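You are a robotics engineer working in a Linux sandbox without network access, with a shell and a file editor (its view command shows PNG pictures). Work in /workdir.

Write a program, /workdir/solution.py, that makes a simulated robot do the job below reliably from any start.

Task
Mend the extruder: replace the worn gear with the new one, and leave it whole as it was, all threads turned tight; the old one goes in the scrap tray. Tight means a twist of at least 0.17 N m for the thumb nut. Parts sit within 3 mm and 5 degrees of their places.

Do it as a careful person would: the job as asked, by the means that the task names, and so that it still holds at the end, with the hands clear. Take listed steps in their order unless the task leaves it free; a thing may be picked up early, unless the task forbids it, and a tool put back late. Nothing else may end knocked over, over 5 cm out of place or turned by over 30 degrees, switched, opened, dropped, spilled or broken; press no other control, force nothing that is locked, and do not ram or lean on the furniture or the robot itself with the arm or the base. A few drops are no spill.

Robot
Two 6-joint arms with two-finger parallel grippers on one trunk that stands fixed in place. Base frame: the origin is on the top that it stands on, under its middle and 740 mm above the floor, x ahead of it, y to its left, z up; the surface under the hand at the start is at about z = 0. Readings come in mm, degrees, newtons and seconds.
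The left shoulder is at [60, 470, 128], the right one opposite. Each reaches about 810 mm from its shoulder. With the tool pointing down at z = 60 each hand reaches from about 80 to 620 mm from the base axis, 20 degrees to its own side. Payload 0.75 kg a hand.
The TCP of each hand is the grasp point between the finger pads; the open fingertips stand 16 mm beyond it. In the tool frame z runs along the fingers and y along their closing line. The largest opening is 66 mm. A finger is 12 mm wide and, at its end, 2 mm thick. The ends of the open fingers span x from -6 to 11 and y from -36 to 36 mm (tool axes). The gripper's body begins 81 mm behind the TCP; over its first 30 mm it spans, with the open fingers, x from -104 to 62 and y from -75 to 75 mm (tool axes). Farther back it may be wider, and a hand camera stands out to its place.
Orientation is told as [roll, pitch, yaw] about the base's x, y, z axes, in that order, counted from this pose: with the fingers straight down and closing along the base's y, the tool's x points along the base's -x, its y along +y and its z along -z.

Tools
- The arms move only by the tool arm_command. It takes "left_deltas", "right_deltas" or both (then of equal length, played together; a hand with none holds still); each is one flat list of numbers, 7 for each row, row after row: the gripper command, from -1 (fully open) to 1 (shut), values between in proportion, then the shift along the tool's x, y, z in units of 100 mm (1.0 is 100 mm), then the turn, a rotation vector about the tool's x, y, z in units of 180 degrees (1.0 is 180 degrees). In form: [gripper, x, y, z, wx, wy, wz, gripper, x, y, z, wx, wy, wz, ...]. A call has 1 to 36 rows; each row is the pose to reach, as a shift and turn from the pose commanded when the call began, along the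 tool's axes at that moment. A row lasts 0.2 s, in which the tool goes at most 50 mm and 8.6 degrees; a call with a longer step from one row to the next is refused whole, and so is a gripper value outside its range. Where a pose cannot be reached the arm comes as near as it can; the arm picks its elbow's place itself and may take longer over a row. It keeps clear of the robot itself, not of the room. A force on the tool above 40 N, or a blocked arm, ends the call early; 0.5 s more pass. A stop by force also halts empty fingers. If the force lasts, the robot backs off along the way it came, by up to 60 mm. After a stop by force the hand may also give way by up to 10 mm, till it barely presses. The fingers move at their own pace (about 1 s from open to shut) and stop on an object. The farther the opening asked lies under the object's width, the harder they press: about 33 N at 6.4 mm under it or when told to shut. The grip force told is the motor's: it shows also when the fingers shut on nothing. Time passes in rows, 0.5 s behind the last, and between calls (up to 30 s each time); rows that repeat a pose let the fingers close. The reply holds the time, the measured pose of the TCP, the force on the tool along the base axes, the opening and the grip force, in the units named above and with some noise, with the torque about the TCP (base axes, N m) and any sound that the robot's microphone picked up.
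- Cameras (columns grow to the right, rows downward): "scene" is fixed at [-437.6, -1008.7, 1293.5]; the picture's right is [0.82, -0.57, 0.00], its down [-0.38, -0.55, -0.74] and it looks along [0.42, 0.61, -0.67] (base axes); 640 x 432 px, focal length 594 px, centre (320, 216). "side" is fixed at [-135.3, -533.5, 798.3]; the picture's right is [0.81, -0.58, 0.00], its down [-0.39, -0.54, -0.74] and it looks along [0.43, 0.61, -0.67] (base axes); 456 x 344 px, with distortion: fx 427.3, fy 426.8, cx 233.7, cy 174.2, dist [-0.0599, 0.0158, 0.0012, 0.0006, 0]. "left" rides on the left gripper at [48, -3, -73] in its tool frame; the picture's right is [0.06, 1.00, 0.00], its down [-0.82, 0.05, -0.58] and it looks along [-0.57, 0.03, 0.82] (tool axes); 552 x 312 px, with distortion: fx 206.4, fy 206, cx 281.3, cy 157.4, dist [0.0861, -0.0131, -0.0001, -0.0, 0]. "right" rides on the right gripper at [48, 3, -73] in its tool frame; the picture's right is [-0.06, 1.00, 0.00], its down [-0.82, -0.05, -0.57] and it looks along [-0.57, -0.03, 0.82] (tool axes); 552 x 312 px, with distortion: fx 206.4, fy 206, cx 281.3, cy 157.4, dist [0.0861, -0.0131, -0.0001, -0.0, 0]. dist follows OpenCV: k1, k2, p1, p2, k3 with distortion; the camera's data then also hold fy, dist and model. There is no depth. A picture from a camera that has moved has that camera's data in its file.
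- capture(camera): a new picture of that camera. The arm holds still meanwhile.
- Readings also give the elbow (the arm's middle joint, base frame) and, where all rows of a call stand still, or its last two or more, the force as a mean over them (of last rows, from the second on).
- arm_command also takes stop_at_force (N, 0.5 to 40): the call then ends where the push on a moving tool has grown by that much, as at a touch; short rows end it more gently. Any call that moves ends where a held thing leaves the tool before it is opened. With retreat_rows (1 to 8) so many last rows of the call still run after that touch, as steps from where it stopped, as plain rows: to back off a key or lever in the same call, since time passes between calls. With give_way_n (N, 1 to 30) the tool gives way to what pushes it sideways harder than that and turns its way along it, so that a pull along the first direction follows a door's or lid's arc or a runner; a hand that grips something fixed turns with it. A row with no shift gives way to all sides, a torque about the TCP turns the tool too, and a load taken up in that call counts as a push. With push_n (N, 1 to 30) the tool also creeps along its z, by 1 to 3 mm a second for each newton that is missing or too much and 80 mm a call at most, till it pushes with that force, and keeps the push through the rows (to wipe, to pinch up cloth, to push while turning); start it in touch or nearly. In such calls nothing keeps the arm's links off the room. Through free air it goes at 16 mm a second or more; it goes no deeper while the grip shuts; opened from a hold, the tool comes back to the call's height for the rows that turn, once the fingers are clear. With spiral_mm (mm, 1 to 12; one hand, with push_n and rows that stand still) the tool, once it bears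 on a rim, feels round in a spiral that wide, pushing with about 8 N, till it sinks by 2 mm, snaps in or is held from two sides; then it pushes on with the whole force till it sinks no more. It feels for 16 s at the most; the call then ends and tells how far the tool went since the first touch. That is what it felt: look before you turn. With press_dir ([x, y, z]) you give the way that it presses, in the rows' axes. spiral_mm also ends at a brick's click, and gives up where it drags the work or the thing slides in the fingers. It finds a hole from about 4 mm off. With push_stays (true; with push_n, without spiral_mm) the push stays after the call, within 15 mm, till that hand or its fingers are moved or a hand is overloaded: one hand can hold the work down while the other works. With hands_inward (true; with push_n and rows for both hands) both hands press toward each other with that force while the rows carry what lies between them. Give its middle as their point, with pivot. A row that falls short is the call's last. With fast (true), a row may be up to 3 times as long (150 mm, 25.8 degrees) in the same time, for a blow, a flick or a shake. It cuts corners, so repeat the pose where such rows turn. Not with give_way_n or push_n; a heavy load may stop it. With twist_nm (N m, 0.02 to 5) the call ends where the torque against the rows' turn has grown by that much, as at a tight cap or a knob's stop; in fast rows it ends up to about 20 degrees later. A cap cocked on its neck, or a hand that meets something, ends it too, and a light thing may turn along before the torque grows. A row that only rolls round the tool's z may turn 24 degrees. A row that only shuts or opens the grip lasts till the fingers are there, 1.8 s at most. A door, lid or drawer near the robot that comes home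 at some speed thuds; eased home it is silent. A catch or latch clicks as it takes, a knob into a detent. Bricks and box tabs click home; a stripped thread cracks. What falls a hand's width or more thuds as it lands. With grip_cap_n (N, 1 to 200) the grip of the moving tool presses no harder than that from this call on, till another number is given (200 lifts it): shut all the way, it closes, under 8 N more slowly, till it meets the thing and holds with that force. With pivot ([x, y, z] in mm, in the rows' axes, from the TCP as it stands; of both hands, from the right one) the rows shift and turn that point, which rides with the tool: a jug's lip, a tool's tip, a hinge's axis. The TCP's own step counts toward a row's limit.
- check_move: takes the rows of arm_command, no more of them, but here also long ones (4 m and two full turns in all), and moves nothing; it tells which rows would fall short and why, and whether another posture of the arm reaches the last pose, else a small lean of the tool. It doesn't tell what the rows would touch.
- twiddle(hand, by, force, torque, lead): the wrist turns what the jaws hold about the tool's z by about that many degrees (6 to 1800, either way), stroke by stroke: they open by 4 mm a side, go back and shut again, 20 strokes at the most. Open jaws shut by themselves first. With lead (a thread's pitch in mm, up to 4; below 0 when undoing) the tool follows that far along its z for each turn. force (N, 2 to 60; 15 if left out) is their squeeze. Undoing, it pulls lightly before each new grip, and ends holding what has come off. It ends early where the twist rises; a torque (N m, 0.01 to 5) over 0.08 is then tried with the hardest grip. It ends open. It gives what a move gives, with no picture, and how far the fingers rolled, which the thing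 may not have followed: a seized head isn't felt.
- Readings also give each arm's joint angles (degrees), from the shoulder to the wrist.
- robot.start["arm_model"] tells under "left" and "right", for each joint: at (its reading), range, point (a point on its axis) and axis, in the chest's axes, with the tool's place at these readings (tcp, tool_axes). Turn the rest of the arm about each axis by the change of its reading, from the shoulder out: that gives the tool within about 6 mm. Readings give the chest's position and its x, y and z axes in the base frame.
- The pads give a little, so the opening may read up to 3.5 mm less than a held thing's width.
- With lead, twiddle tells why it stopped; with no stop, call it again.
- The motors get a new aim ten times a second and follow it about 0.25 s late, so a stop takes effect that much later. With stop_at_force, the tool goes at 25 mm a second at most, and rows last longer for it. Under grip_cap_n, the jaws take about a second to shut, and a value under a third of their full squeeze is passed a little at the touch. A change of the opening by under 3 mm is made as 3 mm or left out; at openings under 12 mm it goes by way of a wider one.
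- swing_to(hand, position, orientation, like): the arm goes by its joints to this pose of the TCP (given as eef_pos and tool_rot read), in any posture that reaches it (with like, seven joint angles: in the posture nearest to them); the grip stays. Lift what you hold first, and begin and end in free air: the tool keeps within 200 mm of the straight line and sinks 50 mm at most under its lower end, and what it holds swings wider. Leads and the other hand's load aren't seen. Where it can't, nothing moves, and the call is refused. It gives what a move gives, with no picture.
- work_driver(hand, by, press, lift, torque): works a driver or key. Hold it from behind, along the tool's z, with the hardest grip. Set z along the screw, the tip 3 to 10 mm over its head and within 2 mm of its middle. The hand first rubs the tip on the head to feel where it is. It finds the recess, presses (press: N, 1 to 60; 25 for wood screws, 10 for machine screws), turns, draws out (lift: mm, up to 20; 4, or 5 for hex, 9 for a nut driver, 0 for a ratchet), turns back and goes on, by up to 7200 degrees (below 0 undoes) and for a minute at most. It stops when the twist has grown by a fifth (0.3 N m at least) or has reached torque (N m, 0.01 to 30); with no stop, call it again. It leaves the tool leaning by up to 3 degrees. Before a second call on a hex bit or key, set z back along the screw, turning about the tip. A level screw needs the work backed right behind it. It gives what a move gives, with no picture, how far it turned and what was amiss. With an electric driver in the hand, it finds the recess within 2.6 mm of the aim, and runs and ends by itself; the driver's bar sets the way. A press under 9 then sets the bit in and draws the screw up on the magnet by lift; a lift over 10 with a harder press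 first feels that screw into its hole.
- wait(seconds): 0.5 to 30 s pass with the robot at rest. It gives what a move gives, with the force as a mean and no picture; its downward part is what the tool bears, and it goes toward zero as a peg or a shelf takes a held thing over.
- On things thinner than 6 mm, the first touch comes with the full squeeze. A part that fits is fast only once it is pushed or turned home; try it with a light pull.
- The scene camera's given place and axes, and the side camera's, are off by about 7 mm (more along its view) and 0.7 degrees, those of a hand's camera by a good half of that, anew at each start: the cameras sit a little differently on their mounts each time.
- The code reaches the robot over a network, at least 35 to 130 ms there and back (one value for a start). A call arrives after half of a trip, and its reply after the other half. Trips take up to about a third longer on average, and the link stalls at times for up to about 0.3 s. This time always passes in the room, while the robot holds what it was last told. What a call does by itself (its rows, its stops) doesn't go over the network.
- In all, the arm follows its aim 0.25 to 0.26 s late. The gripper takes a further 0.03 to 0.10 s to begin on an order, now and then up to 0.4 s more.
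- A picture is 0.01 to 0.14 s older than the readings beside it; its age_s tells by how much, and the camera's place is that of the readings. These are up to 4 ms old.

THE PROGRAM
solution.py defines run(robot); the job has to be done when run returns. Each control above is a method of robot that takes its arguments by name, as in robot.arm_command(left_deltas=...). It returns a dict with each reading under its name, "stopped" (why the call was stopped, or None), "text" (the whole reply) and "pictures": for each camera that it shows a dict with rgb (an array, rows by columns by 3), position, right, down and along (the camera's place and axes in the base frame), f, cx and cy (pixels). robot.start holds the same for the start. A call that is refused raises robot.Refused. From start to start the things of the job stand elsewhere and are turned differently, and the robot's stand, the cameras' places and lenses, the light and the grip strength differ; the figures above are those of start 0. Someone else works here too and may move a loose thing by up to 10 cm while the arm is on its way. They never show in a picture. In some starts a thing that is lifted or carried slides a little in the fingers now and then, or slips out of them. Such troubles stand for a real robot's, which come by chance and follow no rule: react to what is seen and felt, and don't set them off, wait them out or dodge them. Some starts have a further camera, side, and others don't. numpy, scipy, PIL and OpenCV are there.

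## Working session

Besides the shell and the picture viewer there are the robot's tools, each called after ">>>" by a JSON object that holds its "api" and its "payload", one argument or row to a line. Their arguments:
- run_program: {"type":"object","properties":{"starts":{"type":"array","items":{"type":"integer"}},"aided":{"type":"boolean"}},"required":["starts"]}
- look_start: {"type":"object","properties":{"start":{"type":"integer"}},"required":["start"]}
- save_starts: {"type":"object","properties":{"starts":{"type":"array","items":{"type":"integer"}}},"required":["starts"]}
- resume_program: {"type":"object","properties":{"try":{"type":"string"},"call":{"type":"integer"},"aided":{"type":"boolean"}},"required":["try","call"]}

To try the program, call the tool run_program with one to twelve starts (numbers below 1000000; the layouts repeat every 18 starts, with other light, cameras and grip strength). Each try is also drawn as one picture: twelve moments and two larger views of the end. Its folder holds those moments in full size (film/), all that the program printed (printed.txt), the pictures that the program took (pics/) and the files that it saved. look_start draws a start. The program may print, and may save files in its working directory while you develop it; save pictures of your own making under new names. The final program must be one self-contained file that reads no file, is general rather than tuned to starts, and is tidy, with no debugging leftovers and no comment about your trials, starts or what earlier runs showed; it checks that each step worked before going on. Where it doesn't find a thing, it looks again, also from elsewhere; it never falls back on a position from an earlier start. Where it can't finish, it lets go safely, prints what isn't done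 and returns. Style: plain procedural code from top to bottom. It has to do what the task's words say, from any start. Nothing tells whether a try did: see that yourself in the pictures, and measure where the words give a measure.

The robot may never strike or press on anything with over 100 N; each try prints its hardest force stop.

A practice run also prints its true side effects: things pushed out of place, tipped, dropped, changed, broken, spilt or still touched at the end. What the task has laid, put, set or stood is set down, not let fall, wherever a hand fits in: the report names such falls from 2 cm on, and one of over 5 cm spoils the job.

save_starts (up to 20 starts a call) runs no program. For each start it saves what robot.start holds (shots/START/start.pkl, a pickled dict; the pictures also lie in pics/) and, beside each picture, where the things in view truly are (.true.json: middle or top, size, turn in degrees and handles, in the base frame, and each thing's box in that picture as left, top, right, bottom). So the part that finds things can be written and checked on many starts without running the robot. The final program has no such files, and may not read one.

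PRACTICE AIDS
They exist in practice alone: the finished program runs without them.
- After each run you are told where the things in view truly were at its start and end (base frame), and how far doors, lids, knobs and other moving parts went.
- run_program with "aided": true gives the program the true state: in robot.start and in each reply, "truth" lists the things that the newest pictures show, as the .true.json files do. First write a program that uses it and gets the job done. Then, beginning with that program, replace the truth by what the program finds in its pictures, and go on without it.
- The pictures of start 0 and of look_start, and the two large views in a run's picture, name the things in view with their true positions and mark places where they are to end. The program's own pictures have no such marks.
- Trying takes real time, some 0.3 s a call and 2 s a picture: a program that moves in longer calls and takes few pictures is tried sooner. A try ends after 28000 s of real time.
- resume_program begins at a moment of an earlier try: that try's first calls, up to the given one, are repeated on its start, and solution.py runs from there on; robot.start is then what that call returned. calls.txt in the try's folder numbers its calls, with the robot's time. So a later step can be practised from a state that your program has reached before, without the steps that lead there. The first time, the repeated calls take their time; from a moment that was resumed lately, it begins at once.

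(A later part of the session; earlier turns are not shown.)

>>> {"api": "run_program", "payload": {
  "starts": [0,1,2,3,4,5,7,11,14,15,17]
}}

```text
start 0: the program ran to its end; ended at 992 s after 666 calls; force stops 0; side effects: none; picture: runs/019_start0/film.png
truly, at the start (base frame, mm): extruder middle [242.0, 126.0, 50.0], turned -50.0 degrees; new gear middle [309.0, 370.0, 15.0], turned -112.0 degrees; idler lever middle [254.0, 93.0, 73.0], turned -50.0 degrees; extruder cover middle [235.0, 135.0, 83.0], turned -50.0 degrees; thumb nut middle [200.0, 177.0, 93.0], turned -50.0 degrees; thumb nut middle [281.0, 104.0, 92.0], turned -50.0 degrees; feed knob middle [226.0, 146.0, 99.0], turned -50.0 degrees; worn gear middle [246.0, 121.0, 68.0], turned -50.0 degrees; extruder tray top [404.0, -216.0, 4.0], turned -99.0 degrees; scrap tray middle [404.0, -216.0, 8.0], turned -99.0 degrees; extruder spares tray middle [309.0, 370.0, 8.0], turned -112.0 degrees; extruder leaflet middle [579.0, 141.0, 133.0], turned -95.0 degrees
truly, at the end (base frame, mm): extruder middle [241.0, 131.0, 50.0], turned -50.0 degrees; new gear middle [245.0, 126.0, 68.0], turned -146.0 degrees; idler lever middle [253.0, 98.0, 73.0], turned -50.0 degrees; extruder cover middle [233.0, 140.0, 83.0], turned -50.0 degrees; thumb nut middle [198.0, 182.0, 92.0], turned 110.0 degrees; thumb nut middle [280.0, 109.0, 92.0], turned -51.0 degrees; feed knob middle [225.0, 150.0, 99.0], turned -111.0 degrees; worn gear middle [410.0, -219.0, 15.0], turned 163.0 degrees; extruder tray top [404.0, -216.0, 4.0], turned -99.0 degrees; extruder spares tray middle [309.0, 370.0, 8.0], turned -112.0 degrees; scrap tray middle [404.0, -216.0, 8.0], turned -99.0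 degrees; extruder leaflet middle [579.0, 141.0, 133.0], turned -95.0 degrees

start 1: the program ran to its end; ended at 997 s after 716 calls; force stops 0; side effects: none; picture: runs/019_start1/film.png
truly, at the start (base frame, mm): extruder middle [205.0, 118.0, 50.0], turned -139.0 degrees; new gear middle [329.0, 481.0, 15.0], turned -115.0 degrees; idler lever middle [172.0, 105.0, 73.0], turned -139.0 degrees; extruder cover middle [213.0, 126.0, 83.0], turned -139.0 degrees; thumb nut middle [254.0, 162.0, 93.0], turned -139.0 degrees; thumb nut middle [184.0, 79.0, 92.0], turned -139.0 degrees; feed knob middle [223.0, 135.0, 99.0], turned -139.0 degrees; worn gear middle [199.0, 114.0, 68.0], turned -139.0 degrees; extruder tray top [292.0, -132.0, 4.0], turned -75.0 degrees; scrap tray middle [292.0, -132.0, 8.0], turned -75.0 degrees; extruder leaflet middle [531.0, 39.0, 133.0], turned -93.0 degrees; extruder spares tray middle [329.0, 481.0, 8.0], turned -115.0 degrees
truly, at the end (base frame, mm): extruder middle [203.0, 121.0, 50.0], turned -140.0 degrees; new gear middle [198.0, 116.0, 68.0], turned 101.0 degrees; idler lever middle [170.0, 108.0, 73.0], turned -140.0 degrees; extruder cover middle [211.0, 127.0, 83.0], turned -140.0 degrees; thumb nut middle [253.0, 163.0, 92.0], turned -152.0 degrees; thumb nut middle [181.0, 81.0, 92.0], turned -33.0 degrees; feed knob middle [222.0, 137.0, 99.0], turned 55.0 degrees; worn gear middle [294.0, -131.0, 15.0], turned -75.0 degrees; extruder tray top [292.0, -132.0, 4.0], turned -75.0 degrees; extruder spares tray middle [329.0, 481.0, 8.0], turned -115.0 degrees; scrap tray middle [292.0, -132.0, 8.0], turned -75.0 degrees; extruder leaflet middle [531.0, 39.0, 133.0], turned -93.0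 degrees

start 2: the program ran to its end; ended at 994 s after 726 calls; force stops 0; side effects: none; picture: runs/019_start2/film.png
truly, at the start (base frame, mm): extruder middle [359.0, 84.0, 50.0], turned -85.0 degrees; new gear middle [266.0, 398.0, 15.0], turned -112.0 degrees; idler lever middle [351.0, 50.0, 73.0], turned -85.0 degrees; extruder cover middle [358.0, 95.0, 83.0], turned -85.0 degrees; thumb nut middle [353.0, 150.0, 93.0], turned -85.0 degrees; thumb nut middle [379.0, 44.0, 92.0], turned -85.0 degrees; feed knob middle [357.0, 109.0, 99.0], turned -85.0 degrees; worn gear middle [360.0, 77.0, 68.0], turned -85.0 degrees; extruder tray top [271.0, -186.0, 4.0], turned -55.0 degrees; scrap tray middle [271.0, -186.0, 8.0], turned -55.0 degrees; extruder leaflet middle [610.0, 79.0, 133.0], turned -87.0 degrees; extruder spares tray middle [266.0, 398.0, 8.0], turned -112.0 degrees
truly, at the end (base frame, mm): extruder middle [362.0, 92.0, 50.0], turned -84.0 degrees; new gear middle [363.0, 85.0, 68.0], turned -168.0 degrees; idler lever middle [355.0, 58.0, 73.0], turned -84.0 degrees; extruder cover middle [361.0, 103.0, 83.0], turned -84.0 degrees; thumb nut middle [355.0, 157.0, 92.0], turned -57.0 degrees; thumb nut middle [383.0, 52.0, 92.0], turned 3.0 degrees; feed knob middle [359.0, 117.0, 99.0], turned -84.0 degrees; worn gear middle [268.0, -187.0, 15.0], turned -128.0 degrees; extruder tray top [271.0, -186.0, 4.0], turned -55.0 degrees; extruder spares tray middle [266.0, 398.0, 8.0], turned -112.0 degrees; scrap tray middle [271.0, -186.0, 8.0], turned -55.0 degrees

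start 3: the program ran to its end; ended at 997 s after 643 calls; force stops 0; side effects: none; picture: runs/019_start3/film.png
truly, at the start (base frame, mm): extruder middle [220.0, 105.0, 50.0], turned -51.0 degrees; new gear middle [390.0, 348.0, 15.0], turned -91.0 degrees; idler lever middle [232.0, 72.0, 73.0], turned -51.0 degrees; extruder cover middle [213.0, 114.0, 83.0], turned -51.0 degrees; thumb nut middle [178.0, 156.0, 93.0], turned -51.0 degrees; thumb nut middle [259.0, 83.0, 92.0], turned -51.0 degrees; feed knob middle [204.0, 125.0, 99.0], turned -51.0 degrees; worn gear middle [225.0, 100.0, 68.0], turned -51.0 degrees; extruder tray top [249.0, -209.0, 4.0], turned -64.0 degrees; extruder spares tray middle [390.0, 348.0, 8.0], turned -91.0 degrees; extruder leaflet middle [510.0, -35.0, 133.0], turned -91.0 degrees; scrap tray middle [249.0, -209.0, 8.0], turned -64.0 degrees
truly, at the end (base frame, mm): extruder middle [217.0, 115.0, 50.0], turned -51.0 degrees; new gear middle [221.0, 109.0, 68.0], turned -112.0 degrees; idler lever middle [228.0, 81.0, 73.0], turned -51.0 degrees; extruder cover middle [209.0, 123.0, 83.0], turned -51.0 degrees; thumb nut middle [175.0, 166.0, 92.0], turned 138.0 degrees; thumb nut middle [256.0, 92.0, 92.0], turned -45.0 degrees; feed knob middle [201.0, 134.0, 99.0], turned -36.0 degrees; worn gear middle [248.0, -207.0, 15.0], turned -95.0 degrees; extruder tray top [249.0, -209.0, 4.0], turned -64.0 degrees; scrap tray middle [249.0, -209.0, 8.0], turned -64.0 degrees; extruder spares tray middle [390.0, 348.0, 8.0], turned -91.0 degrees; extruder leaflet middle [510.0, -35.0, 133.0], turned -91.0 degrees

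start 4: the program ran to its end; ended at 53 s after 50 calls; force stops 0; side effects: none; picture: runs/019_start4/film.png
truly, at the start (base frame, mm): extruder middle [310.0, 65.0, 50.0], turned -103.0 degrees; new gear middle [292.0, 386.0, 15.0], turned -89.0 degrees; idler lever middle [291.0, 35.0, 73.0], turned -103.0 degrees; extruder cover middle [313.0, 75.0, 83.0], turned -103.0 degrees; thumb nut middle [325.0, 129.0, 93.0], turned -103.0 degrees; thumb nut middle [317.0, 20.0, 92.0], turned -103.0 degrees; feed knob middle [316.0, 89.0, 99.0], turned -103.0 degrees; worn gear middle [309.0, 58.0, 68.0], turned -103.0 degrees; extruder tray top [434.0, -207.0, 4.0], turned -65.0 degrees; scrap tray middle [434.0, -207.0, 8.0], turned -65.0 degrees; extruder spares tray middle [292.0, 386.0, 8.0], turned -89.0 degrees; extruder leaflet middle [605.0, 193.0, 133.0], turned -91.0 degrees
truly, at the end (base frame, mm): extruder middle [310.0, 65.0, 50.0], turned -103.0 degrees; new gear middle [292.0, 386.0, 15.0], turned -89.0 degrees; idler lever middle [291.0, 35.0, 73.0], turned -103.0 degrees; extruder cover middle [313.0, 75.0, 83.0], turned -103.0 degrees; thumb nut middle [325.0, 129.0, 93.0], turned -103.0 degrees; thumb nut middle [317.0, 20.0, 92.0], turned -103.0 degrees; feed knob middle [316.0, 89.0, 99.0], turned -103.0 degrees; worn gear middle [309.0, 58.0, 68.0], turned -103.0 degrees; extruder tray top [434.0, -207.0, 4.0], turned -65.0 degrees; extruder spares tray middle [292.0, 386.0, 8.0], turned -89.0 degrees; scrap tray middle [434.0, -207.0, 8.0], turned -65.0 degrees; extruder leaflet middle [605.0, 193.0, 133.0], turned -91.0 degrees
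Not done: the extruder is not where it was

start 5: the program ran to its end; ended at 968 s after 640 calls; force stops 0; side effects: none; picture: runs/019_start5/film.png
truly, at the start (base frame, mm): extruder middle [263.0, 50.0, 50.0], turned -132.0 degrees; new gear middle [278.0, 418.0, 15.0], turned -90.0 degrees; idler lever middle [231.0, 33.0, 73.0], turned -132.0 degrees; extruder cover middle [270.0, 58.0, 83.0], turned -132.0 degrees; thumb nut middle [307.0, 99.0, 93.0], turned -132.0 degrees; thumb nut middle [246.0, 8.0, 92.0], turned -132.0 degrees; feed knob middle [279.0, 68.0, 99.0], turned -132.0 degrees; worn gear middle [258.0, 45.0, 68.0], turned -132.0 degrees; extruder tray top [283.0, -227.0, 4.0], turned -75.0 degrees; scrap tray middle [283.0, -227.0, 8.0], turned -75.0 degrees; extruder leaflet middle [526.0, 47.0, 133.0], turned -87.0 degrees; extruder spares tray middle [278.0, 418.0, 8.0], turned -90.0 degrees
truly, at the end (base frame, mm): extruder middle [262.0, 52.0, 50.0], turned -133.0 degrees; new gear middle [257.0, 47.0, 68.0], turned 155.0 degrees; idler lever middle [230.0, 36.0, 73.0], turned -133.0 degrees; extruder cover middle [269.0, 60.0, 83.0], turned -133.0 degrees; thumb nut middle [307.0, 100.0, 92.0], turned -152.0 degrees; thumb nut middle [244.0, 11.0, 92.0], turned -31.0 degrees; feed knob middle [279.0, 71.0, 99.0], turned -118.0 degrees; worn gear middle [277.0, -225.0, 15.0], turned -158.0 degrees; extruder tray top [283.0, -227.0, 4.0], turned -75.0 degrees; extruder spares tray middle [278.0, 418.0, 8.0], turned -90.0 degrees; scrap tray middle [283.0, -227.0, 8.0], turned -75.0 degrees; extruder leaflet middle [526.0, 47.0, 133.0], turned -87.0 degrees

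start 7: the program ran to its end; ended at 1046 s after 713 calls; force stops 0; side effects: none; picture: runs/019_start7/film.png
truly, at the start (base frame, mm): extruder middle [269.0, 99.0, 50.0], turned -94.0 degrees; new gear middle [369.0, 438.0, 15.0], turned -120.0 degrees; idler lever middle [255.0, 67.0, 73.0], turned -94.0 degrees; extruder cover middle [270.0, 110.0, 83.0], turned -94.0 degrees; thumb nut middle [274.0, 165.0, 93.0], turned -94.0 degrees; thumb nut middle [282.0, 56.0, 92.0], turned -94.0 degrees; feed knob middle [271.0, 124.0, 99.0], turned -94.0 degrees; worn gear middle [269.0, 92.0, 68.0], turned -94.0 degrees; extruder tray top [162.0, -165.0, 4.0], turned -71.0 degrees; extruder leaflet middle [463.0, 48.0, 133.0], turned -86.0 degrees; scrap tray middle [162.0, -165.0, 8.0], turned -71.0 degrees; extruder spares tray middle [369.0, 438.0, 8.0], turned -120.0 degrees
truly, at the end (base frame, mm): extruder middle [269.0, 104.0, 50.0], turned -92.0 degrees; new gear middle [269.0, 97.0, 68.0], turned -176.0 degrees; idler lever middle [257.0, 71.0, 73.0], turned -92.0 degrees; extruder cover middle [270.0, 114.0, 83.0], turned -92.0 degrees; thumb nut middle [272.0, 170.0, 92.0], turned -62.0 degrees; thumb nut middle [284.0, 61.0, 92.0], turned -44.0 degrees; feed knob middle [270.0, 129.0, 99.0], turned -107.0 degrees; worn gear middle [158.0, -164.0, 15.0], turned 164.0 degrees; extruder tray top [162.0, -165.0, 4.0], turned -71.0 degrees; extruder spares tray middle [369.0, 438.0, 8.0], turned -120.0 degrees; scrap tray middle [162.0, -165.0, 8.0], turned -71.0 degrees; extruder leaflet middle [463.0, 48.0, 133.0], turned -86.0 degrees

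start 11: the program crashed; ended at 557 s after 353 calls; force stops 0; side effects: none; picture: runs/019_start11/film.png
truly, at the start (base frame, mm): extruder middle [241.0, 30.0, 50.0], turned -70.0 degrees; new gear middle [266.0, 314.0, 15.0], turned -71.0 degrees; idler lever middle [242.0, -5.0, 73.0], turned -70.0 degrees; extruder cover middle [238.0, 41.0, 83.0], turned -70.0 degrees; thumb nut middle [219.0, 92.0, 93.0], turned -70.0 degrees; thumb nut middle [271.0, -4.0, 92.0], turned -70.0 degrees; feed knob middle [233.0, 54.0, 99.0], turned -70.0 degrees; worn gear middle [244.0, 24.0, 68.0], turned -70.0 degrees; extruder tray top [289.0, -240.0, 4.0], turned -67.0 degrees; scrap tray middle [289.0, -240.0, 8.0], turned -67.0 degrees; extruder leaflet middle [605.0, 28.0, 133.0], turned -87.0 degrees; extruder spares tray middle [266.0, 314.0, 8.0], turned -71.0 degrees
truly, at the end (base frame, mm): extruder middle [241.0, 33.0, 50.0], turned -70.0 degrees; new gear middle [244.0, 26.0, 68.0], turned -92.0 degrees; idler lever middle [455.0, 83.0, 6.0], turned 30.0 degrees; extruder cover middle [102.0, 141.0, 3.0], turned -120.0 degrees; thumb nut middle [314.0, 172.0, 7.0], turned -17.0 degrees; thumb nut middle [376.0, 47.0, 7.0], turned -45.0 degrees; feed knob middle [350.0, 113.0, 9.0], turned -150.0 degrees; worn gear middle [284.0, -241.0, 15.0], turned 179.0 degrees; extruder tray top [289.0, -240.0, 4.0], turned -67.0 degrees; extruder leaflet middle [605.0, 28.0, 133.0], turned -87.0 degrees; extruder spares tray middle [266.0, 314.0, 8.0], turned -71.0 degrees; scrap tray middle [289.0, -240.0, 8.0], turned -67.0 degrees
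Traceback (most recent call last):
  File "solution.py", line 1242, in run
    attempt(put_on, name)
    ~~~~~~~^^^^^^^^^^^^^^
  File "solution.py", line 1225, in attempt
    step(*what)
    ~~~~^^^^^^^
  File "solution.py", line 1216, in put_on
    fetch(hand, name)
    ~~~~~^^^^^^^^^^^^
  File "solution.py", line 1058, in fetch
    take(other(hand), name)
    ~~~~^^^^^^^^^^^^^^^^^^^
  File "solution.py", line 1017, in take
    reach_for(hand, name)
    ~~~~~~~~~^^^^^^^^^^^^
  File "solution.py", line 997, in reach_for
    settle(hand, raised(grip(name, yaw), over - 5), 1.5, 3)
    ~~~~~~^^^^^^^^^^^^^^^^^^^^^^^^^^^^^^^^^^^^^^^^^^^^^^^^^
  File "solution.py", line 716, in settle
    coax(hand, T)
    ~~~~^^^^^^^^^
  File "solution.py", line 707, in coax
    return play(hand, [chain(arm.model, S.chest, aimed + want + 0.7 * ahead)[0]] * 3)
  File "solution.py", line 650, in play
    reply = command(hand, rows, T, **options)
  File "solution.py", line 656, in command
    reply = S.robot.arm_command(**{hand + "_deltas": [float(v) for v in rows]}, **options)
Refused: row 1 steps farther than a row can; nothing moved

start 14: the program ran to its end; ended at 692 s after 506 calls; force stops 0; side effects: extruder nut0 on the floor; picture: runs/019_start14/film.png
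truly, at the start (base frame, mm): extruder middle [304.0, -51.0, 50.0], turned -78.0 degrees; new gear middle [339.0, 281.0, 15.0], turned -79.0 degrees; idler lever middle [300.0, -86.0, 73.0], turned -78.0 degrees; extruder cover middle [302.0, -40.0, 83.0], turned -78.0 degrees; thumb nut middle [290.0, 14.0, 93.0], turned -78.0 degrees; thumb nut middle [329.0, -88.0, 92.0], turned -78.0 degrees; feed knob middle [299.0, -26.0, 99.0], turned -78.0 degrees; worn gear middle [306.0, -57.0, 68.0], turned -78.0 degrees; extruder tray top [429.0, -296.0, 4.0], turned -57.0 degrees; extruder leaflet middle [553.0, 65.0, 133.0], turned -91.0 degrees; extruder spares tray middle [339.0, 281.0, 8.0], turned -79.0 degrees; scrap tray middle [429.0, -296.0, 8.0], turned -57.0 degrees
truly, at the end (base frame, mm): extruder middle [303.0, -52.0, 50.0], turned -79.0 degrees; new gear middle [304.0, -59.0, 68.0], turned -115.0 degrees; idler lever middle [297.0, -87.0, 73.0], turned -79.0 degrees; extruder cover middle [300.0, -42.0, 83.0], turned -78.0 degrees; thumb nut middle [-205.0, 669.0, -728.0], turned -105.0 degrees; thumb nut middle [265.0, -212.0, 7.0], turned -46.0 degrees; feed knob middle [168.0, -78.0, 9.0], turned 17.0 degrees; worn gear middle [425.0, -295.0, 15.0], turned 180.0 degrees; extruder tray top [429.0, -296.0, 4.0], turned -57.0 degrees; extruder spares tray middle [339.0, 281.0, 8.0], turned -79.0 degrees; scrap tray middle [429.0, -296.0, 8.0], turned -57.0 degrees; extruder leaflet middle [553.0, 65.0, 133.0], turned -91.0 degrees
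Not done: the fingers can't get round the cover

start 15: the program crashed; ended at 691 s after 489 calls; force stops 1, the hardest at 55 N; side effects: none; picture: runs/019_start15/film.png
truly, at the start (base frame, mm): extruder middle [312.0, 22.0, 50.0], turned -85.0 degrees; new gear middle [348.0, 363.0, 15.0], turned -128.0 degrees; idler lever middle [303.0, -12.0, 73.0], turned -85.0 degrees; extruder cover middle [311.0, 33.0, 83.0], turned -85.0 degrees; thumb nut middle [306.0, 88.0, 93.0], turned -85.0 degrees; thumb nut middle [332.0, -19.0, 92.0], turned -85.0 degrees; feed knob middle [310.0, 47.0, 99.0], turned -85.0 degrees; worn gear middle [313.0, 15.0, 68.0], turned -85.0 degrees; extruder tray top [445.0, -274.0, 4.0], turned -103.0 degrees; scrap tray middle [445.0, -274.0, 8.0], turned -103.0 degrees; extruder leaflet middle [588.0, 148.0, 133.0], turned -91.0 degrees; extruder spares tray middle [348.0, 363.0, 8.0], turned -128.0 degrees
truly, at the end (base frame, mm): extruder middle [308.0, 12.0, 50.0], turned -80.0 degrees; new gear middle [308.0, 5.0, 68.0], turned 172.0 degrees; idler lever middle [301.0, -24.0, 73.0], turned -80.0 degrees; extruder cover middle [306.0, 22.0, 83.0], turned -79.0 degrees; thumb nut middle [297.0, 77.0, 97.0], turned 18.0 degrees; thumb nut middle [363.0, -133.0, 7.0], turned -76.0 degrees; feed knob middle [177.0, 82.0, 9.0], turned -180.0 degrees; worn gear middle [407.0, -270.0, 15.0], turned 180.0 degrees; extruder tray top [445.0, -274.0, 4.0], turned -103.0 degrees; extruder leaflet middle [588.0, 148.0, 133.0], turned -91.0 degrees; scrap tray middle [445.0, -274.0, 8.0], turned -103.0 degrees; extruder spares tray middle [348.0, 363.0, 8.0], turned -128.0 degrees
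Traceback (most recent call last):
  File "solution.py", line 1242, in run
    attempt(put_on, name)
    ~~~~~~~^^^^^^^^^^^^^^
  File "solution.py", line 1225, in attempt
    step(*what)
    ~~~~^^^^^^^
  File "solution.py", line 1216, in put_on
    fetch(hand, name)
    ~~~~~^^^^^^^^^^^^
  File "solution.py", line 1064, in fetch
    take(hand, name)
    ~~~~^^^^^^^^^^^^
  File "solution.py", line 1017, in take
    reach_for(hand, name)
    ~~~~~~~~~^^^^^^^^^^^^
  File "solution.py", line 997, in reach_for
    settle(hand, raised(grip(name, yaw), over - 5), 1.5, 3)
    ~~~~~~^^^^^^^^^^^^^^^^^^^^^^^^^^^^^^^^^^^^^^^^^^^^^^^^^
  File "solution.py", line 716, in settle
    coax(hand, T)
    ~~~~^^^^^^^^^
  File "solution.py", line 707, in coax
    return play(hand, [chain(arm.model, S.chest, aimed + want + 0.7 * ahead)[0]] * 3)
  File "solution.py", line 650, in play
    reply = command(hand, rows, T, **options)
  File "solution.py", line 656, in command
    reply = S.robot.arm_command(**{hand + "_deltas": [float(v) for v in rows]}, **options)
Refused: row 1 steps farther than a row can; nothing moved

start 17: the program ran to its end; ended at 753 s after 538 calls; force stops 0; side effects: none; picture: runs/019_start17/film.png
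truly, at the start (base frame, mm): extruder middle [302.0, 88.0, 50.0], turned -155.0 degrees; new gear middle [386.0, 397.0, 15.0], turned -121.0 degrees; idler lever middle [267.0, 85.0, 73.0], turned -155.0 degrees; extruder cover middle [312.0, 93.0, 83.0], turned -155.0 degrees; thumb nut middle [362.0, 116.0, 93.0], turned -155.0 degrees; thumb nut middle [271.0, 56.0, 92.0], turned -155.0 degrees; feed knob middle [325.0, 99.0, 99.0], turned -155.0 degrees; worn gear middle [296.0, 85.0, 68.0], turned -155.0 degrees; extruder tray top [280.0, -179.0, 4.0], turned -116.0 degrees; scrap tray middle [280.0, -179.0, 8.0], turned -116.0 degrees; extruder leaflet middle [552.0, 44.0, 133.0], turned -95.0 degrees; extruder spares tray middle [386.0, 397.0, 8.0], turned -121.0 degrees
truly, at the end (base frame, mm): extruder middle [307.0, 98.0, 50.0], turned -152.0 degrees; new gear middle [301.0, 94.0, 68.0], turned -80.0 degrees; idler lever middle [272.0, 93.0, 73.0], turned -153.0 degrees; extruder cover middle [316.0, 102.0, 83.0], turned -152.0 degrees; thumb nut middle [365.0, 128.0, 95.0], turned 54.0 degrees; thumb nut middle [143.0, 93.0, 7.0], turned -135.0 degrees; feed knob middle [254.0, 227.0, 9.0], turned -150.0 degrees; worn gear middle [279.0, -179.0, 15.0], turned -1.0 degrees; extruder tray top [280.0, -179.0, 4.0], turned -116.0 degrees; scrap tray middle [280.0, -179.0, 8.0], turned -116.0 degrees; extruder spares tray middle [386.0, 397.0, 8.0], turned -121.0 degrees; extruder leaflet middle [552.0, 44.0, 133.0], turned -95.0 degrees
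Not done: the fingers didn't shut on the nut A as they should
```

```bash
cd /workdir; for s in 0 1 2 3 5 7; do echo "--- $s"; grep -E '!!|stalled|seat|felt|phase| NO |down|lifted' runs/019_start$s/log.txt | cut -c1-130; done
```

```text
--- 0
  v1 extruder NO good 0.44 n 104 sur 0.4 d [-2.6 -0.2 -0.5 -0.4  0.4  1. ]
   lifted 10.142906648370698 of 14.7
   down [347.1 201.5   0.5]
   lifted 10.517757523162231 of 10
   down [ 98.4 239.7   0.1]
   lifted 9.141483595067527 of 10
   down [384.1 140.1   1.1]
   lifted 22.798309842552356 of 25
   down [435.3 243.2   0.8]
   lifted 26.548971457618606 of 34
   down [126.3  95.    2. ]
   lifted 22.308475136547003 of 23.5
   down [185.7  13.8  -0.1]
  v49 worn gear NO good 0.54 n 46 sur 0.8 d [ 0.1 -0.2 -0.1  0.   0.1 -0.2]
   lifted 4.107940229196103 of 8
  v50 worn gear NO good 0.40 n 31 sur 2.0 d [ 1.2 -0.4 -0.3 -0.  -0.1 -0. ]
  v52 worn gear NO good 0.32 n 25 sur 1.1 d [-1.3 -0.   0.1 -0.   0.   0. ]
   down [ 409.3 -216.1    4.2]
  v53 worn gear NO good 0.00 n 0 sur 0.0 d [-0. -0.  0.  0.  0.  0.]
   lifted 11.305097308275506 of 8
   phase 5.383711518269142 0.665058686180038
   seat [ 0.1  0.4 -0.9]
   lifted 10.013044502972946 of 8
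   seat [0.6 0.2 0.4]
  v71 cover NO good 0.01 n 1 sur 0.0 d [ 0.  0.  0.  0. -0.  0.]
!! the cover is not where it was
  v72 cover NO good 0.00 n 0 sur 0.0 d [ 0.  0.  0.  0. -0.  0.]
   lifted 6.038444969479201 of 8
   seat [-0.4  0.  -0.5]
   lifted 9.671606745174756 of 8
   seat [-0.2 -0.6  4.4]
   felt [0.23, 0.31] stroke 9
   lifted 2.9439624689590573 of 8
   seat [-0.4 -0.4  4.2]
   felt [0.24, 0.2, 0.15, 0.14, 0.21, 0.26] stroke 8
   lifted 11.219976727184957 of 8
   seat [0.1 0.7 9.4]
   lifted 1.5280692888667318 of 5.267643585946654
!! the knob doesn't go down to its seat
   seat [ 0.2 -0.7  8.7]
   lifted 2.019778431837679 of 5.9768223420342075
!! the knob doesn't go down to its seat
   seat [-0.3 -0.4 -0.5]
--- 1
  v1 extruder NO good 0.49 n 115 sur 1.2 d [-2.5  0.2  1.8 -1.3 -0.2 -3.3]
   lifted 18.622811984864725 of 14.7
   down [136.2 228.1   0.2]
   lifted 10.184546028686299 of 10
   down [309.4 265.7   0.3]
   lifted 9.487075834297116 of 10
   down [310.4  40.    0.6]
   lifted 19.528231971904404 of 25
   down [230.1 301.1  -0.6]
   lifted 36.42720116931767 of 34
   down [ 97.9 169.3   0.3]
   lifted 18.196123869884488 of 23.5
  v43 worn gear NO good 0.42 n 25 sur 1.2 d [-0.2  0.5  0.2  0.   0.1 -0. ]
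   down [147.5 -23.6   1. ]
  v48 worn gear NO good 0.55 n 40 sur 0.4 d [ 0.1 -0.   0.  -0.  -0.1 -0.6]
  v49 worn gear NO good 0.42 n 36 sur 2.4 d [ 0.1 -0.4 -1.2  0.1  0.2  1.3]
   lifted 1.1086903241364752 of 8
  v50 worn gear NO good 0.44 n 36 sur 2.7 d [ 0.6  3.3  0.3 -1.8  0.5 -0. ]
  v52 worn gear NO good 0.34 n 28 sur 2.5 d [ 0.7  3.6  0.2 -0.7  0.2 -0. ]
   down [ 298.7 -133.1    4.6]
  v53 worn gear NO good 0.00 n 0 sur 0.0 d [-0. -0. -0.  0.  0.  0.]
   lifted 13.125926648978805 of 8
   phase 4.611307785924091 0.6169777053303118
   seat [ 0.5  0.  -0.4]
   lifted 12.32433680800662 of 8
   seat [ 0.4  0.2 -0. ]
   lifted 10.47397606326436 of 8
   seat [ 0.7 -0.1 -0.1]
   lifted 10.334373922409384 of 8
   seat [-0.2 -0.5  5. ]
   felt [0.26, 0.28, 0.28, 0.39] stroke 9
   lifted 2.313972152018664 of 8
   seat [-0.3 -0.4  5. ]
   felt [0.26, 0.2, 0.2, 0.1, 0.2, 0.38] stroke 8
   lifted 9.929547206831359 of 8
   seat [1.1 0.9 9.5]
   lifted 0.7931725904169582 of 5.218911161655367
!! the knob doesn't go down to its seat
   seat [0.1 0.1 8.8]
   lifted 0.9043031427223269 of 5.90534761537047
!! the knob doesn't go down to its seat
   seat [-0.2 -0.   8.9]
   lifted -0.11755117529244785 of 5.821260463470875
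!! the knob doesn't go down to its seat
   seat [-0.3  0.   8.9]
   lifted 0.6919076503346702 of 5.773379203794615
!! the knob doesn't go down to its seat
   seat [-0.3 -0.1 -1. ]
--- 2
  v1 extruder NO good 0.31 n 60 sur 0.6 d [-1.7 -1.5 -2.1 -0.4 -0.2 -0.2]
   lifted 8.051441352328865 of 14.7
   down [223.6  78.2   1.5]
   lifted 9.289069940202111 of 10
   down [385.6 265.4  -1.4]
   lifted 11.54816757280679 of 10
   down [223.2 138.9   1.6]
   lifted 18.275553891530947 of 25
   down [231.5 254.3  -0.3]
   lifted 35.63958618589841 of 34
   down [144.7  90.1   1.3]
   lifted 17.139459801943417 of 23.5
  v43 worn gear NO good 0.43 n 24 sur 1.2 d [-0.9  0.4 -0.1  0.   0.5 -0. ]
   down [222.9   2.9   1.8]
   lifted 3.4180920062537865 of 8
  v52 worn gear NO good 0.41 n 36 sur 2.7 d [-2.3  1.1  0.3 -0.1 -0.1 -0. ]
   down [ 266.8 -186.6    2.5]
  v53 worn gear NO good 0.10 n 7 sur 0.6 d [-1.6  0.7  0.   0.   0.1  0.1]
   lifted 12.03380518257375 of 8
   phase -5.725365195319976 0.6270514865002198
   seat [ 0.3 -0.1 -1. ]
   lifted 4.961748962712846 of 8
   seat [ 0.7  0.1 -0.4]
   lifted 11.71900049590434 of 8
   seat [-0.1  0.  -0.7]
   lifted 6.653620801687282 of 8
   seat [-0.4 -0.5  5.2]
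   felt [0.23, 0.22, 0.29] stroke 9
   lifted 11.424740505767332 of 8
   seat [-0.2  0.2  4.6]
   felt [0.12, 0.2, 0.2, 0.1, 0.15, 0.22] stroke 9
   felt [0.15, 0.16, 0.15, 0.11, 0.15, 0.15] stroke 10
   felt [0.13, 0.13, 0.14, 0.13, 0.11, 0.21] stroke 11
   felt [0.17, 0.26, 0.3] stroke 12
   lifted 9.410798230235258 of 8
   seat [ 0.1  0.  -0.7]
--- 3
  v1 extruder NO good 0.40 n 96 sur 1.2 d [ 0.7  0.1  0.3  0.6 -1.3  3.9]
   lifted 10.268220644065735 of 14.7
   down [333.7 177.5  -0.2]
   lifted 10.010954935913105 of 10
   down [234.8 266.5   0.1]
   lifted 8.02438154111718 of 10
   down [373.3 115.    0.3]
   lifted 21.161205744195513 of 25
   down [ 99.2 244.9   1.6]
   lifted 25.20767743783624 of 34
   down [162.8   4.9   0.5]
   lifted 15.674146579751792 of 23.5
   down [285.1 -20.2   4.9]
  v48 worn gear NO good 0.51 n 39 sur 0.9 d [ 0.3  0.1 -0.4 -0.2  0.2 -1.1]
  v49 worn gear NO good 0.44 n 36 sur 0.9 d [ 0.   0.3 -0.9 -0.1  0.   0.1]
   lifted 5.776125010637003 of 8
  v50 worn gear NO good 0.48 n 39 sur 2.8 d [-0.2  4.1  0.3 -0.   0.1 -0. ]
  v52 worn gear NO good 0.37 n 29 sur 3.0 d [-0.5  4.   0.2 -0.7  0.  -0. ]
   down [ 245.8 -205.2    6.1]
  v53 worn gear NO good 0.00 n 0 sur 0.0 d [-0. -0.  0. -0.  0. -0.]
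   lifted 11.785407052603688 of 8
   phase -2.4292782023035624 0.6634975456593354
   seat [-0.2 -0.1 -0.6]
   lifted 2.36630657648152 of 8
   seat [ 0.1 -0.2  0.6]
   lifted 8.328190073490305 of 8
   seat [-0.7 -0.7 -0.2]
   lifted 7.545974368431104 of 8
   seat [-0.1 -0.1  5. ]
   felt [0.19, 0.28, 0.33] stroke 9
   lifted 1.6303184436641516 of 8
   seat [-0.   1.2  7. ]
   felt [0.19, 0.25, 0.27, -0.08, -0.04, 0.07] stroke 8
   lifted 7.8941939740766 of 8
   seat [ 0.1 -0.2  0.2]
--- 5
  v1 extruder NO good 0.49 n 89 sur 1.0 d [-1.3 -0.5 -0.4 -0.8  0.9  1.8]
   lifted 10.225908554914355 of 14.7
   down [174.5 164.8  -0.1]
   lifted 8.166459899611738 of 10
   down [310.6 227.6  -0. ]
   lifted 10.063284967755735 of 10
   down [136.2 102.8   0.4]
   lifted 16.120368689481595 of 25
   down [ 97. 220.  -0.]
   lifted 24.26890793692195 of 34
   down [219.8 225.9  -0.1]
   lifted 13.302625353264489 of 23.5
  v43 worn gear NO good 0.24 n 15 sur 0.6 d [-0.3  0.2  0.1  0.  -0.   0. ]
   down [159.1 -47.7  -1.2]
  v47 worn gear NO good 0.49 n 38 sur 1.5 d [-0.8 -1.3 -0.9  0.9 -0.5  0.9]
  v49 worn gear NO good 0.45 n 38 sur 1.2 d [-0.1  0.  -0.8 -0.1 -0.1  0.4]
   lifted 9.105599961430997 of 8
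   down [ 286.7 -224.7    4. ]
  v53 worn gear NO good 0.08 n 5 sur 0.2 d [ 0.7  0.  -0.   0.  -0.  -0. ]
   lifted 8.046618529707672 of 8
  v58 new gear NO good 0.35 n 25 sur 0.8 d [ 0.8 -0.4  0.3 -0.1 -0.1  0. ]
   phase 4.780468657458693 0.6737034518720159
   seat [-0.1  0.5 -1.1]
   lifted 12.139666647333826 of 8
   seat [ 0.4  0.1 -0.2]
   lifted 6.153230703163985 of 8
   seat [ 0.8  0.2 -0.4]
   lifted 11.525104901270979 of 8
   seat [-0.7 -0.2  4.5]
   felt [0.22, 0.28, 0.31] stroke 9
   lifted 2.1454051459948005 of 8
   seat [-0.5 -0.1  4.3]
   felt [0.28, 0.27, 0.22, 0.05, 0.18, 0.22] stroke 8
   lifted 4.422511071973545 of 8
   seat [-0.4 -0.4  0.1]
--- 7
  v1 extruder NO good 0.42 n 108 sur 3.3 d [32.2  1.6  1.9  1.4 -0.6 -0. ]
   lifted 8.957521493305094 of 14.7
   down [136.4 138.9  -0.4]
   lifted 9.932972315053547 of 10
   down [147.1 202.1  -0.3]
   lifted 8.236464963948805 of 10
   down [172.3 276.7   0.4]
   lifted 24.377233069366056 of 25
   down [268.6 304.5   0.2]
   lifted 24.90046121509714 of 34
   down [155.9  76.6  -0.7]
   lifted 15.0968061876289 of 23.5
  v43 worn gear NO good 0.31 n 20 sur 1.5 d [ 0.4  0.  -0.7  0.   1.6 -0. ]
   down [184.  -21.5  -1.3]
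   lifted 8.52212795686583 of 8
  v52 worn gear NO good 0.43 n 35 sur 0.3 d [ 0.   0.1  0.1 -0.1  0.4  0. ]
   down [ 159.  -161.     5.3]
  v53 worn gear NO good 0.03 n 2 sur 0.1 d [-0.3 -0.1  0.  -0.   0.  -0. ]
   lifted 5.532336877560496 of 8
   phase -4.8871102727397195 0.6634548912168672
   seat [ 0.2  0.2 -0.4]
   lifted 10.010202201607143 of 8
   seat [0.3 0.3 0.1]
   lifted 10.444175978216876 of 8
   seat [ 0.6  0.3 -0.2]
   lifted 5.54443531525456 of 8
   seat [-0.6 -0.4  4.9]
   felt [0.14, 0.15, 0.29] stroke 9
   lifted 11.6010176991431 of 8
   seat [-0.7 -0.5  5.2]
   felt [0.11, 0.03, 0.21, 0.24, 0.33] stroke 8
   lifted 5.40039738924888 of 8
   seat [-0.3 -0.   3.4]
   lifted 6.164682785543675 of 11.305983788738867
!! the knob doesn't go down to its seat
   seat [-0.2  0.2  8.9]
   lifted -0.22302144498718235 of 5.818001576307889
!! the knob doesn't go down to its seat
   seat [ 0.1 -0.2  8.6]
   lifted -1.051260040944527 of 6.068203438746803
!! the knob doesn't go down to its seat
   seat [-0.1  0.2  9. ]
   lifted -0.37972445998425997 of 5.73484549066654
!! the knob doesn't go down to its seat
   seat [-0.7 -0.2 -0.8]
```

```bash
cd /workdir; cut -c1-170 runs/019_start4/log.txt; ls runs/019_start4
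```

```text
1.3 l [305.7 177.5 259.3] F [ 0.6 -0.7  1.3] Mz 0.03 q6 50 w 66.0   
2.2 r [ 333.8 -113.5  239.7] F [-1.1 -1.2 -1. ] Mz -0.02 q6 52 w 66.0   
4.2 l [252.  328.9 249.8] F [ 5.4 -5.   4.7] Mz 0.05 q6 36 w 66.0   
6.6 r [ 251.2 -329.   250.3] F [5.6 4.9 5.2] Mz -0.04 q6 36 w 66.0   
   rough extruder 0.6804615755524366 [321.6  91.9] 82.5 3
   rough scrap tray 0.9216710226403617 [ 435.  -212.5] 22.5 1
   rough spares tray 0.6867887076096136 [275. 370.] 7.499999999999999 2
12.6 l [  1.1   0.4 175.4] F [-7.9 11.3 -5.9] Mz -0.05 q6 55 w 66.0   
  v1 extruder NO good 0.46 n 119 sur 3.3 d [28.7  0.1  1.8  3.6 -1.3 -1.8]
  v1 extruder ok good 0.55 n 120 sur 2.7 d [21.8  1.  -0.5  0.9  0.5 -2.4]
  v1 extruder ok good 0.55 n 120 sur 2.7 d [21.8  1.  -0.5  0.9  0.5 -2.4]
16.3 l [  0.2   1.9 137.1] F [ 1.6 -1.1  4.3] Mz 0.05 q6 4 w 66.0   
  v2 extruder NO good 0.36 n 126 sur 3.7 d [-0.8  0.3 -1.8 -0.3 -0.2  0.2]
18.4 l [ -0.1   1.8 134.8] F [-1.2  2.2  0. ] Mz -0.02 q6 49 w 66.0   
  v3 extruder NO good 0.38 n 94 sur 4.3 d [-1.6 -0.3  0.4 -0.4 -0.1 -0.2]
== survey_ 18.4
21.8 l [ -0.    1.3 134.3] F [-1.1  2.7  0.4] Mz 0.0 q6 49 w 42.0   
22.7 l [-24.3   1.2 125.8] F [  9.4 -13.7   1.2] Mz 0.01 q6 47 w 42.0   
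23.7 l [-24.3   1.1 125.8] F [  9.5 -13.2   0.9] Mz 0.03 q6 47 w 42.0   
  v4 extruder NO good 0.31 n 69 sur 4.4 d [-1.8  1.3 -0.  -0.2 -0.2 -0.1]
!! the extruder is not where it was
25.0 l [ -0.7  -0.3 175.8] F [-7.7 13.3 -6. ] Mz 0.0 q6 49 w 42.0   
  v5 extruder ok good 0.60 n 132 sur 2.5 d [-1.5 -2.3  0.2 -0.2  0.   0. ]
26.2 l [  0.9   1.8 175.9] F [-6.5 12.  -4.9] Mz -0.05 q6 49 w 42.0   
27.4 l [-24.    1.2 125.4] F [  8.3 -13.8   1.8] Mz 0.05 q6 47 w 42.0   
28.3 l [-24.    1.1 125.4] F [  9.9 -13.6   1.7] Mz 0.01 q6 47 w 42.0   
  v6 extruder NO good 0.40 n 89 sur 4.5 d [-0.2  2.3 -0.4 -0.1 -0.2 -0. ]
29.9 l [-23.9   1.1 112.3] F [ 5.1 -7.9  3.6] Mz 0.01 q6 47 w 42.0   
  v7 extruder NO good 0.22 n 54 sur 1.8 d [ 0.1  0.9  0.5  0.  -0.  -0. ]
!! the extruder is not where it was
31.2 l [-24.9   0.4 126.8] F [ 0.1 -0.9 -6. ] Mz 0.04 q6 47 w 42.0   
32.4 l [ -2.1   0.  175.7] F [-7.4 12.6 -5.1] Mz -0.02 q6 48 w 42.0   
  v8 extruder ok good 0.63 n 127 sur 0.7 d [ 0.1  0.1  0.  -0.1 -0.1  0. ]
33.3 l [ -2.   -0.1 175.6] F [-7.2 10.8 -4.6] Mz -0.02 q6 48 w 42.0   
34.5 l [-24.4   1.2 125.9] F [  9.  -13.1   0.9] Mz 0.02 q6 47 w 42.0   
35.5 l [-24.5   1.1 126. ] F [  8.4 -14.    1.5] Mz 0.01 q6 47 w 42.0   
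  v9 extruder NO good 0.34 n 76 sur 3.2 d [-0.2  1.6 -0.2 -0.1 -0.1 -0. ]
!! the extruder is not where it was
36.8 l [ -0.9  -0.4 175.4] F [-7.6 13.4 -5.6] Mz -0.04 q6 49 w 42.0   
  v10 extruder ok good 0.64 n 129 sur 0.8 d [-0.2 -0.3  0.1 -0.1  0.  -0. ]
37.7 l [ -0.7  -0.3 175.5] F [-7.9 12.3 -5.5] Mz 0.01 q6 49 w 42.0   
38.9 l [-23.3   0.9 126.7] F [  8.7 -14.5   1.9] Mz 0.02 q6 47 w 42.0   
39.9 l [-23.4   0.9 126.8] F [  9.3 -14.1   1.5] Mz 0.06 q6 47 w 42.0   
  v11 extruder NO good 0.41 n 91 sur 4.1 d [-0.1  2.1 -0.2 -0.1 -0.1  0. ]
41.4 l [-23.5   0.9 113.4] F [ 2.5 -6.4  3.2] Mz 0.01 q6 47 w 42.0   
  v12 extruder NO good 0.22 n 53 sur 2.4 d [ 0.3  1.1  0.8  0.  -0.1 -0. ]
!! the extruder is not where it was
42.7 l [-24.6  -0.4 127.9] F [-2.2  1.8 -6.2] Mz 0.01 q6 47 w 42.0   
43.9 l [ -1.8  -0.2 175.2] F [-7.1 12.7 -5.9] Mz 0.0 q6 49 w 42.0   
  v13 extruder ok good 0.65 n 132 sur 0.8 d [-0.  -0.1  0.3 -0.1 -0.   0. ]
44.9 l [ -1.6  -0.2 175.2] F [-6.9 11.  -5.6] Mz -0.05 q6 49 w 42.0   
46.0 l [-23.4   0.4 126.2] F [  8.  -13.4   1.2] Mz 0.04 q6 47 w 42.0   
47.0 l [-23.5   0.2 126.3] F [  8.  -12.9   1.8] Mz -0.01 q6 47 w 42.0   
  v14 extruder NO good 0.48 n 106 sur 4.6 d [-0.1  2.2 -0.4 -0.1 -0.1  0.1]
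48.5 l [-23.5   0.6 112.6] F [ 4.8 -7.7  3. ] Mz 0.0 q6 47 w 42.0   
  v15 extruder NO good 0.23 n 55 sur 2.3 d [ 0.1  0.8  1.   0.  -0.  -0. ]
!! the extruder is not where it was
50.0 l [-24.4  -0.7 126.5] F [-1.9  0.9 -6.9] Mz -0.02 q6 47 w 42.0   
52.6 l [-231.6 -112.1  249.7] F [ 6.1 -4.6  2.7] Mz -0.02 q6 40 w 42.0   
calls.txt
film
film.png
log.txt
pics
printed.txt
solution.py
state_survey_.pkl
v001.pkl
v002.pkl
v003.pkl
v004.pkl
v005.pkl
v006.pkl
v007.pkl
v008.pkl
v009.pkl
v010.pkl
v011.pkl
v012.pkl
v013.pkl
v014.pkl
v015.pkl
```

```bash
cd /workdir; cat dev/show.py dev/rp.py; python3 dev/show.py 019:4 1 2 7 8 -c 2 -s 1.5
```

```text
import sys;sys.path.insert(0,'/workdir/dev')
from dbg import *;from mont import mont
import argparse,glob,types
def getv(run,k):
    d=pickle.load(open(glob.glob(f'/workdir/runs/{int(run.split(":")[0]):03d}_start{run.split(":")[1] if ":" in run else "*"}')[0]+f'/v{k:03d}.pkl','rb'));v=make_view(d['pic'],d['mount'],d['width']);v['d']=d;return v
if __name__=='__main__':
    a=argparse.ArgumentParser();a.add_argument('run');a.add_argument('k',type=int,nargs='+');a.add_argument('-c',type=int,default=3);a.add_argument('-s',type=int,default=2);a.add_argument('--crop',type=int,nargs=4,default=(130,0,430,190));a.add_argument('--raw',action='store_true')
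    a=a.parse_args();ims=[]
    for k in a.k:
        v=getv(a.run,k);im=np.ascontiguousarray(overlay(v,[],[] if a.raw else v['d']['fits'],a.s,a.crop));cv2.putText(im,f"{k} {v['d']['tag']}",(3,14),0,.5,(0,255,255),1);ims.append(im)
    mont(ims,'/workdir/pics/m.png',min(a.c,len(ims)))
import sys,glob,pickle;sys.path.insert(0,'/workdir/dev')
from mont import mont
for _f in ('vis','kin','parts','find','world','arm'): exec(open(f'/workdir/dev/{_f}.py').read())
np.set_printoptions(suppress=True,linewidth=200,precision=2)
def note(view,name,fit,ok,prior): view.setdefault('fits',[]).append(dict(fit,name=name,ok=ok,d=change(prior,fit['T'],middle(name))))
def log(*a): print(*a)
def files(run,start='*'): return sorted(glob.glob(f'/workdir/runs/{run:03d}_start{start}/v*.pkl'))
def load(f):
    d=pickle.load(open(f,'rb'));a,now=pickle.loads(d['state']);vars(S).update(a);S.now=now
    for n,k in KINDS.items(): vars(S.thing[n]).update(k)
    h=d['hand'];v=dict(make_view(d['pic'],d['mount'],d['width']),hand=h,tag=d['tag'],id=f.split('/')[-2].replace('_start',':').lstrip('0')+':'+str(int(f[-7:-4])),old=d['fits'])
    return v
def get(run,start,k): return load(f'/workdir/runs/{run:03d}_start{start}/v{k:03d}.pkl')
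def draw(v,scale=2,crop=(170,30,400,200),fits=None):
    im=cv2.resize(np.ascontiguousarray((255*(v['rgb']/255)**.75).astype(np.uint8)[...,::-1]),None,fx=scale,fy=scale,interpolation=cv2.INTER_CUBIC)
    for f in (v.get('fits',[]) if fits is None else fits):
        if 'e' in f:
            for p,h in zip(pixels(v['pic'],plane(carry(f['T'],f['e']['P']))),f['hit']): cv2.circle(im,tuple(np.round(((p+.5)*scale-.5)*8).astype(int).tolist()),9,(255,255,0) if h else (255,0,255),-1,cv2.LINE_AA,3)
    if crop: im=np.ascontiguousarray(im[int(crop[1]*scale):int(crop[3]*scale),int(crop[0]*scale):int(crop[2]*scale)])
    cv2.putText(im,v['id']+' '+v['tag'],(3,14),0,.5,(0,255,255),1);return im
def show(ims,c=4): mont(ims,'/workdir/pics/m.png',min(c,len(ims)))usage: show.py [-h] [-c C] [-s S] [--crop CROP CROP CROP CROP] [--raw]
               run k [k ...]
show.py: error: argument -s: invalid int value: '1.5'
```

```bash
cd /workdir; python3 dev/show.py 019:4 1 2 7 8 -c 2 -s 2 --crop 80 0 480 260
```

```text
(no output)
```

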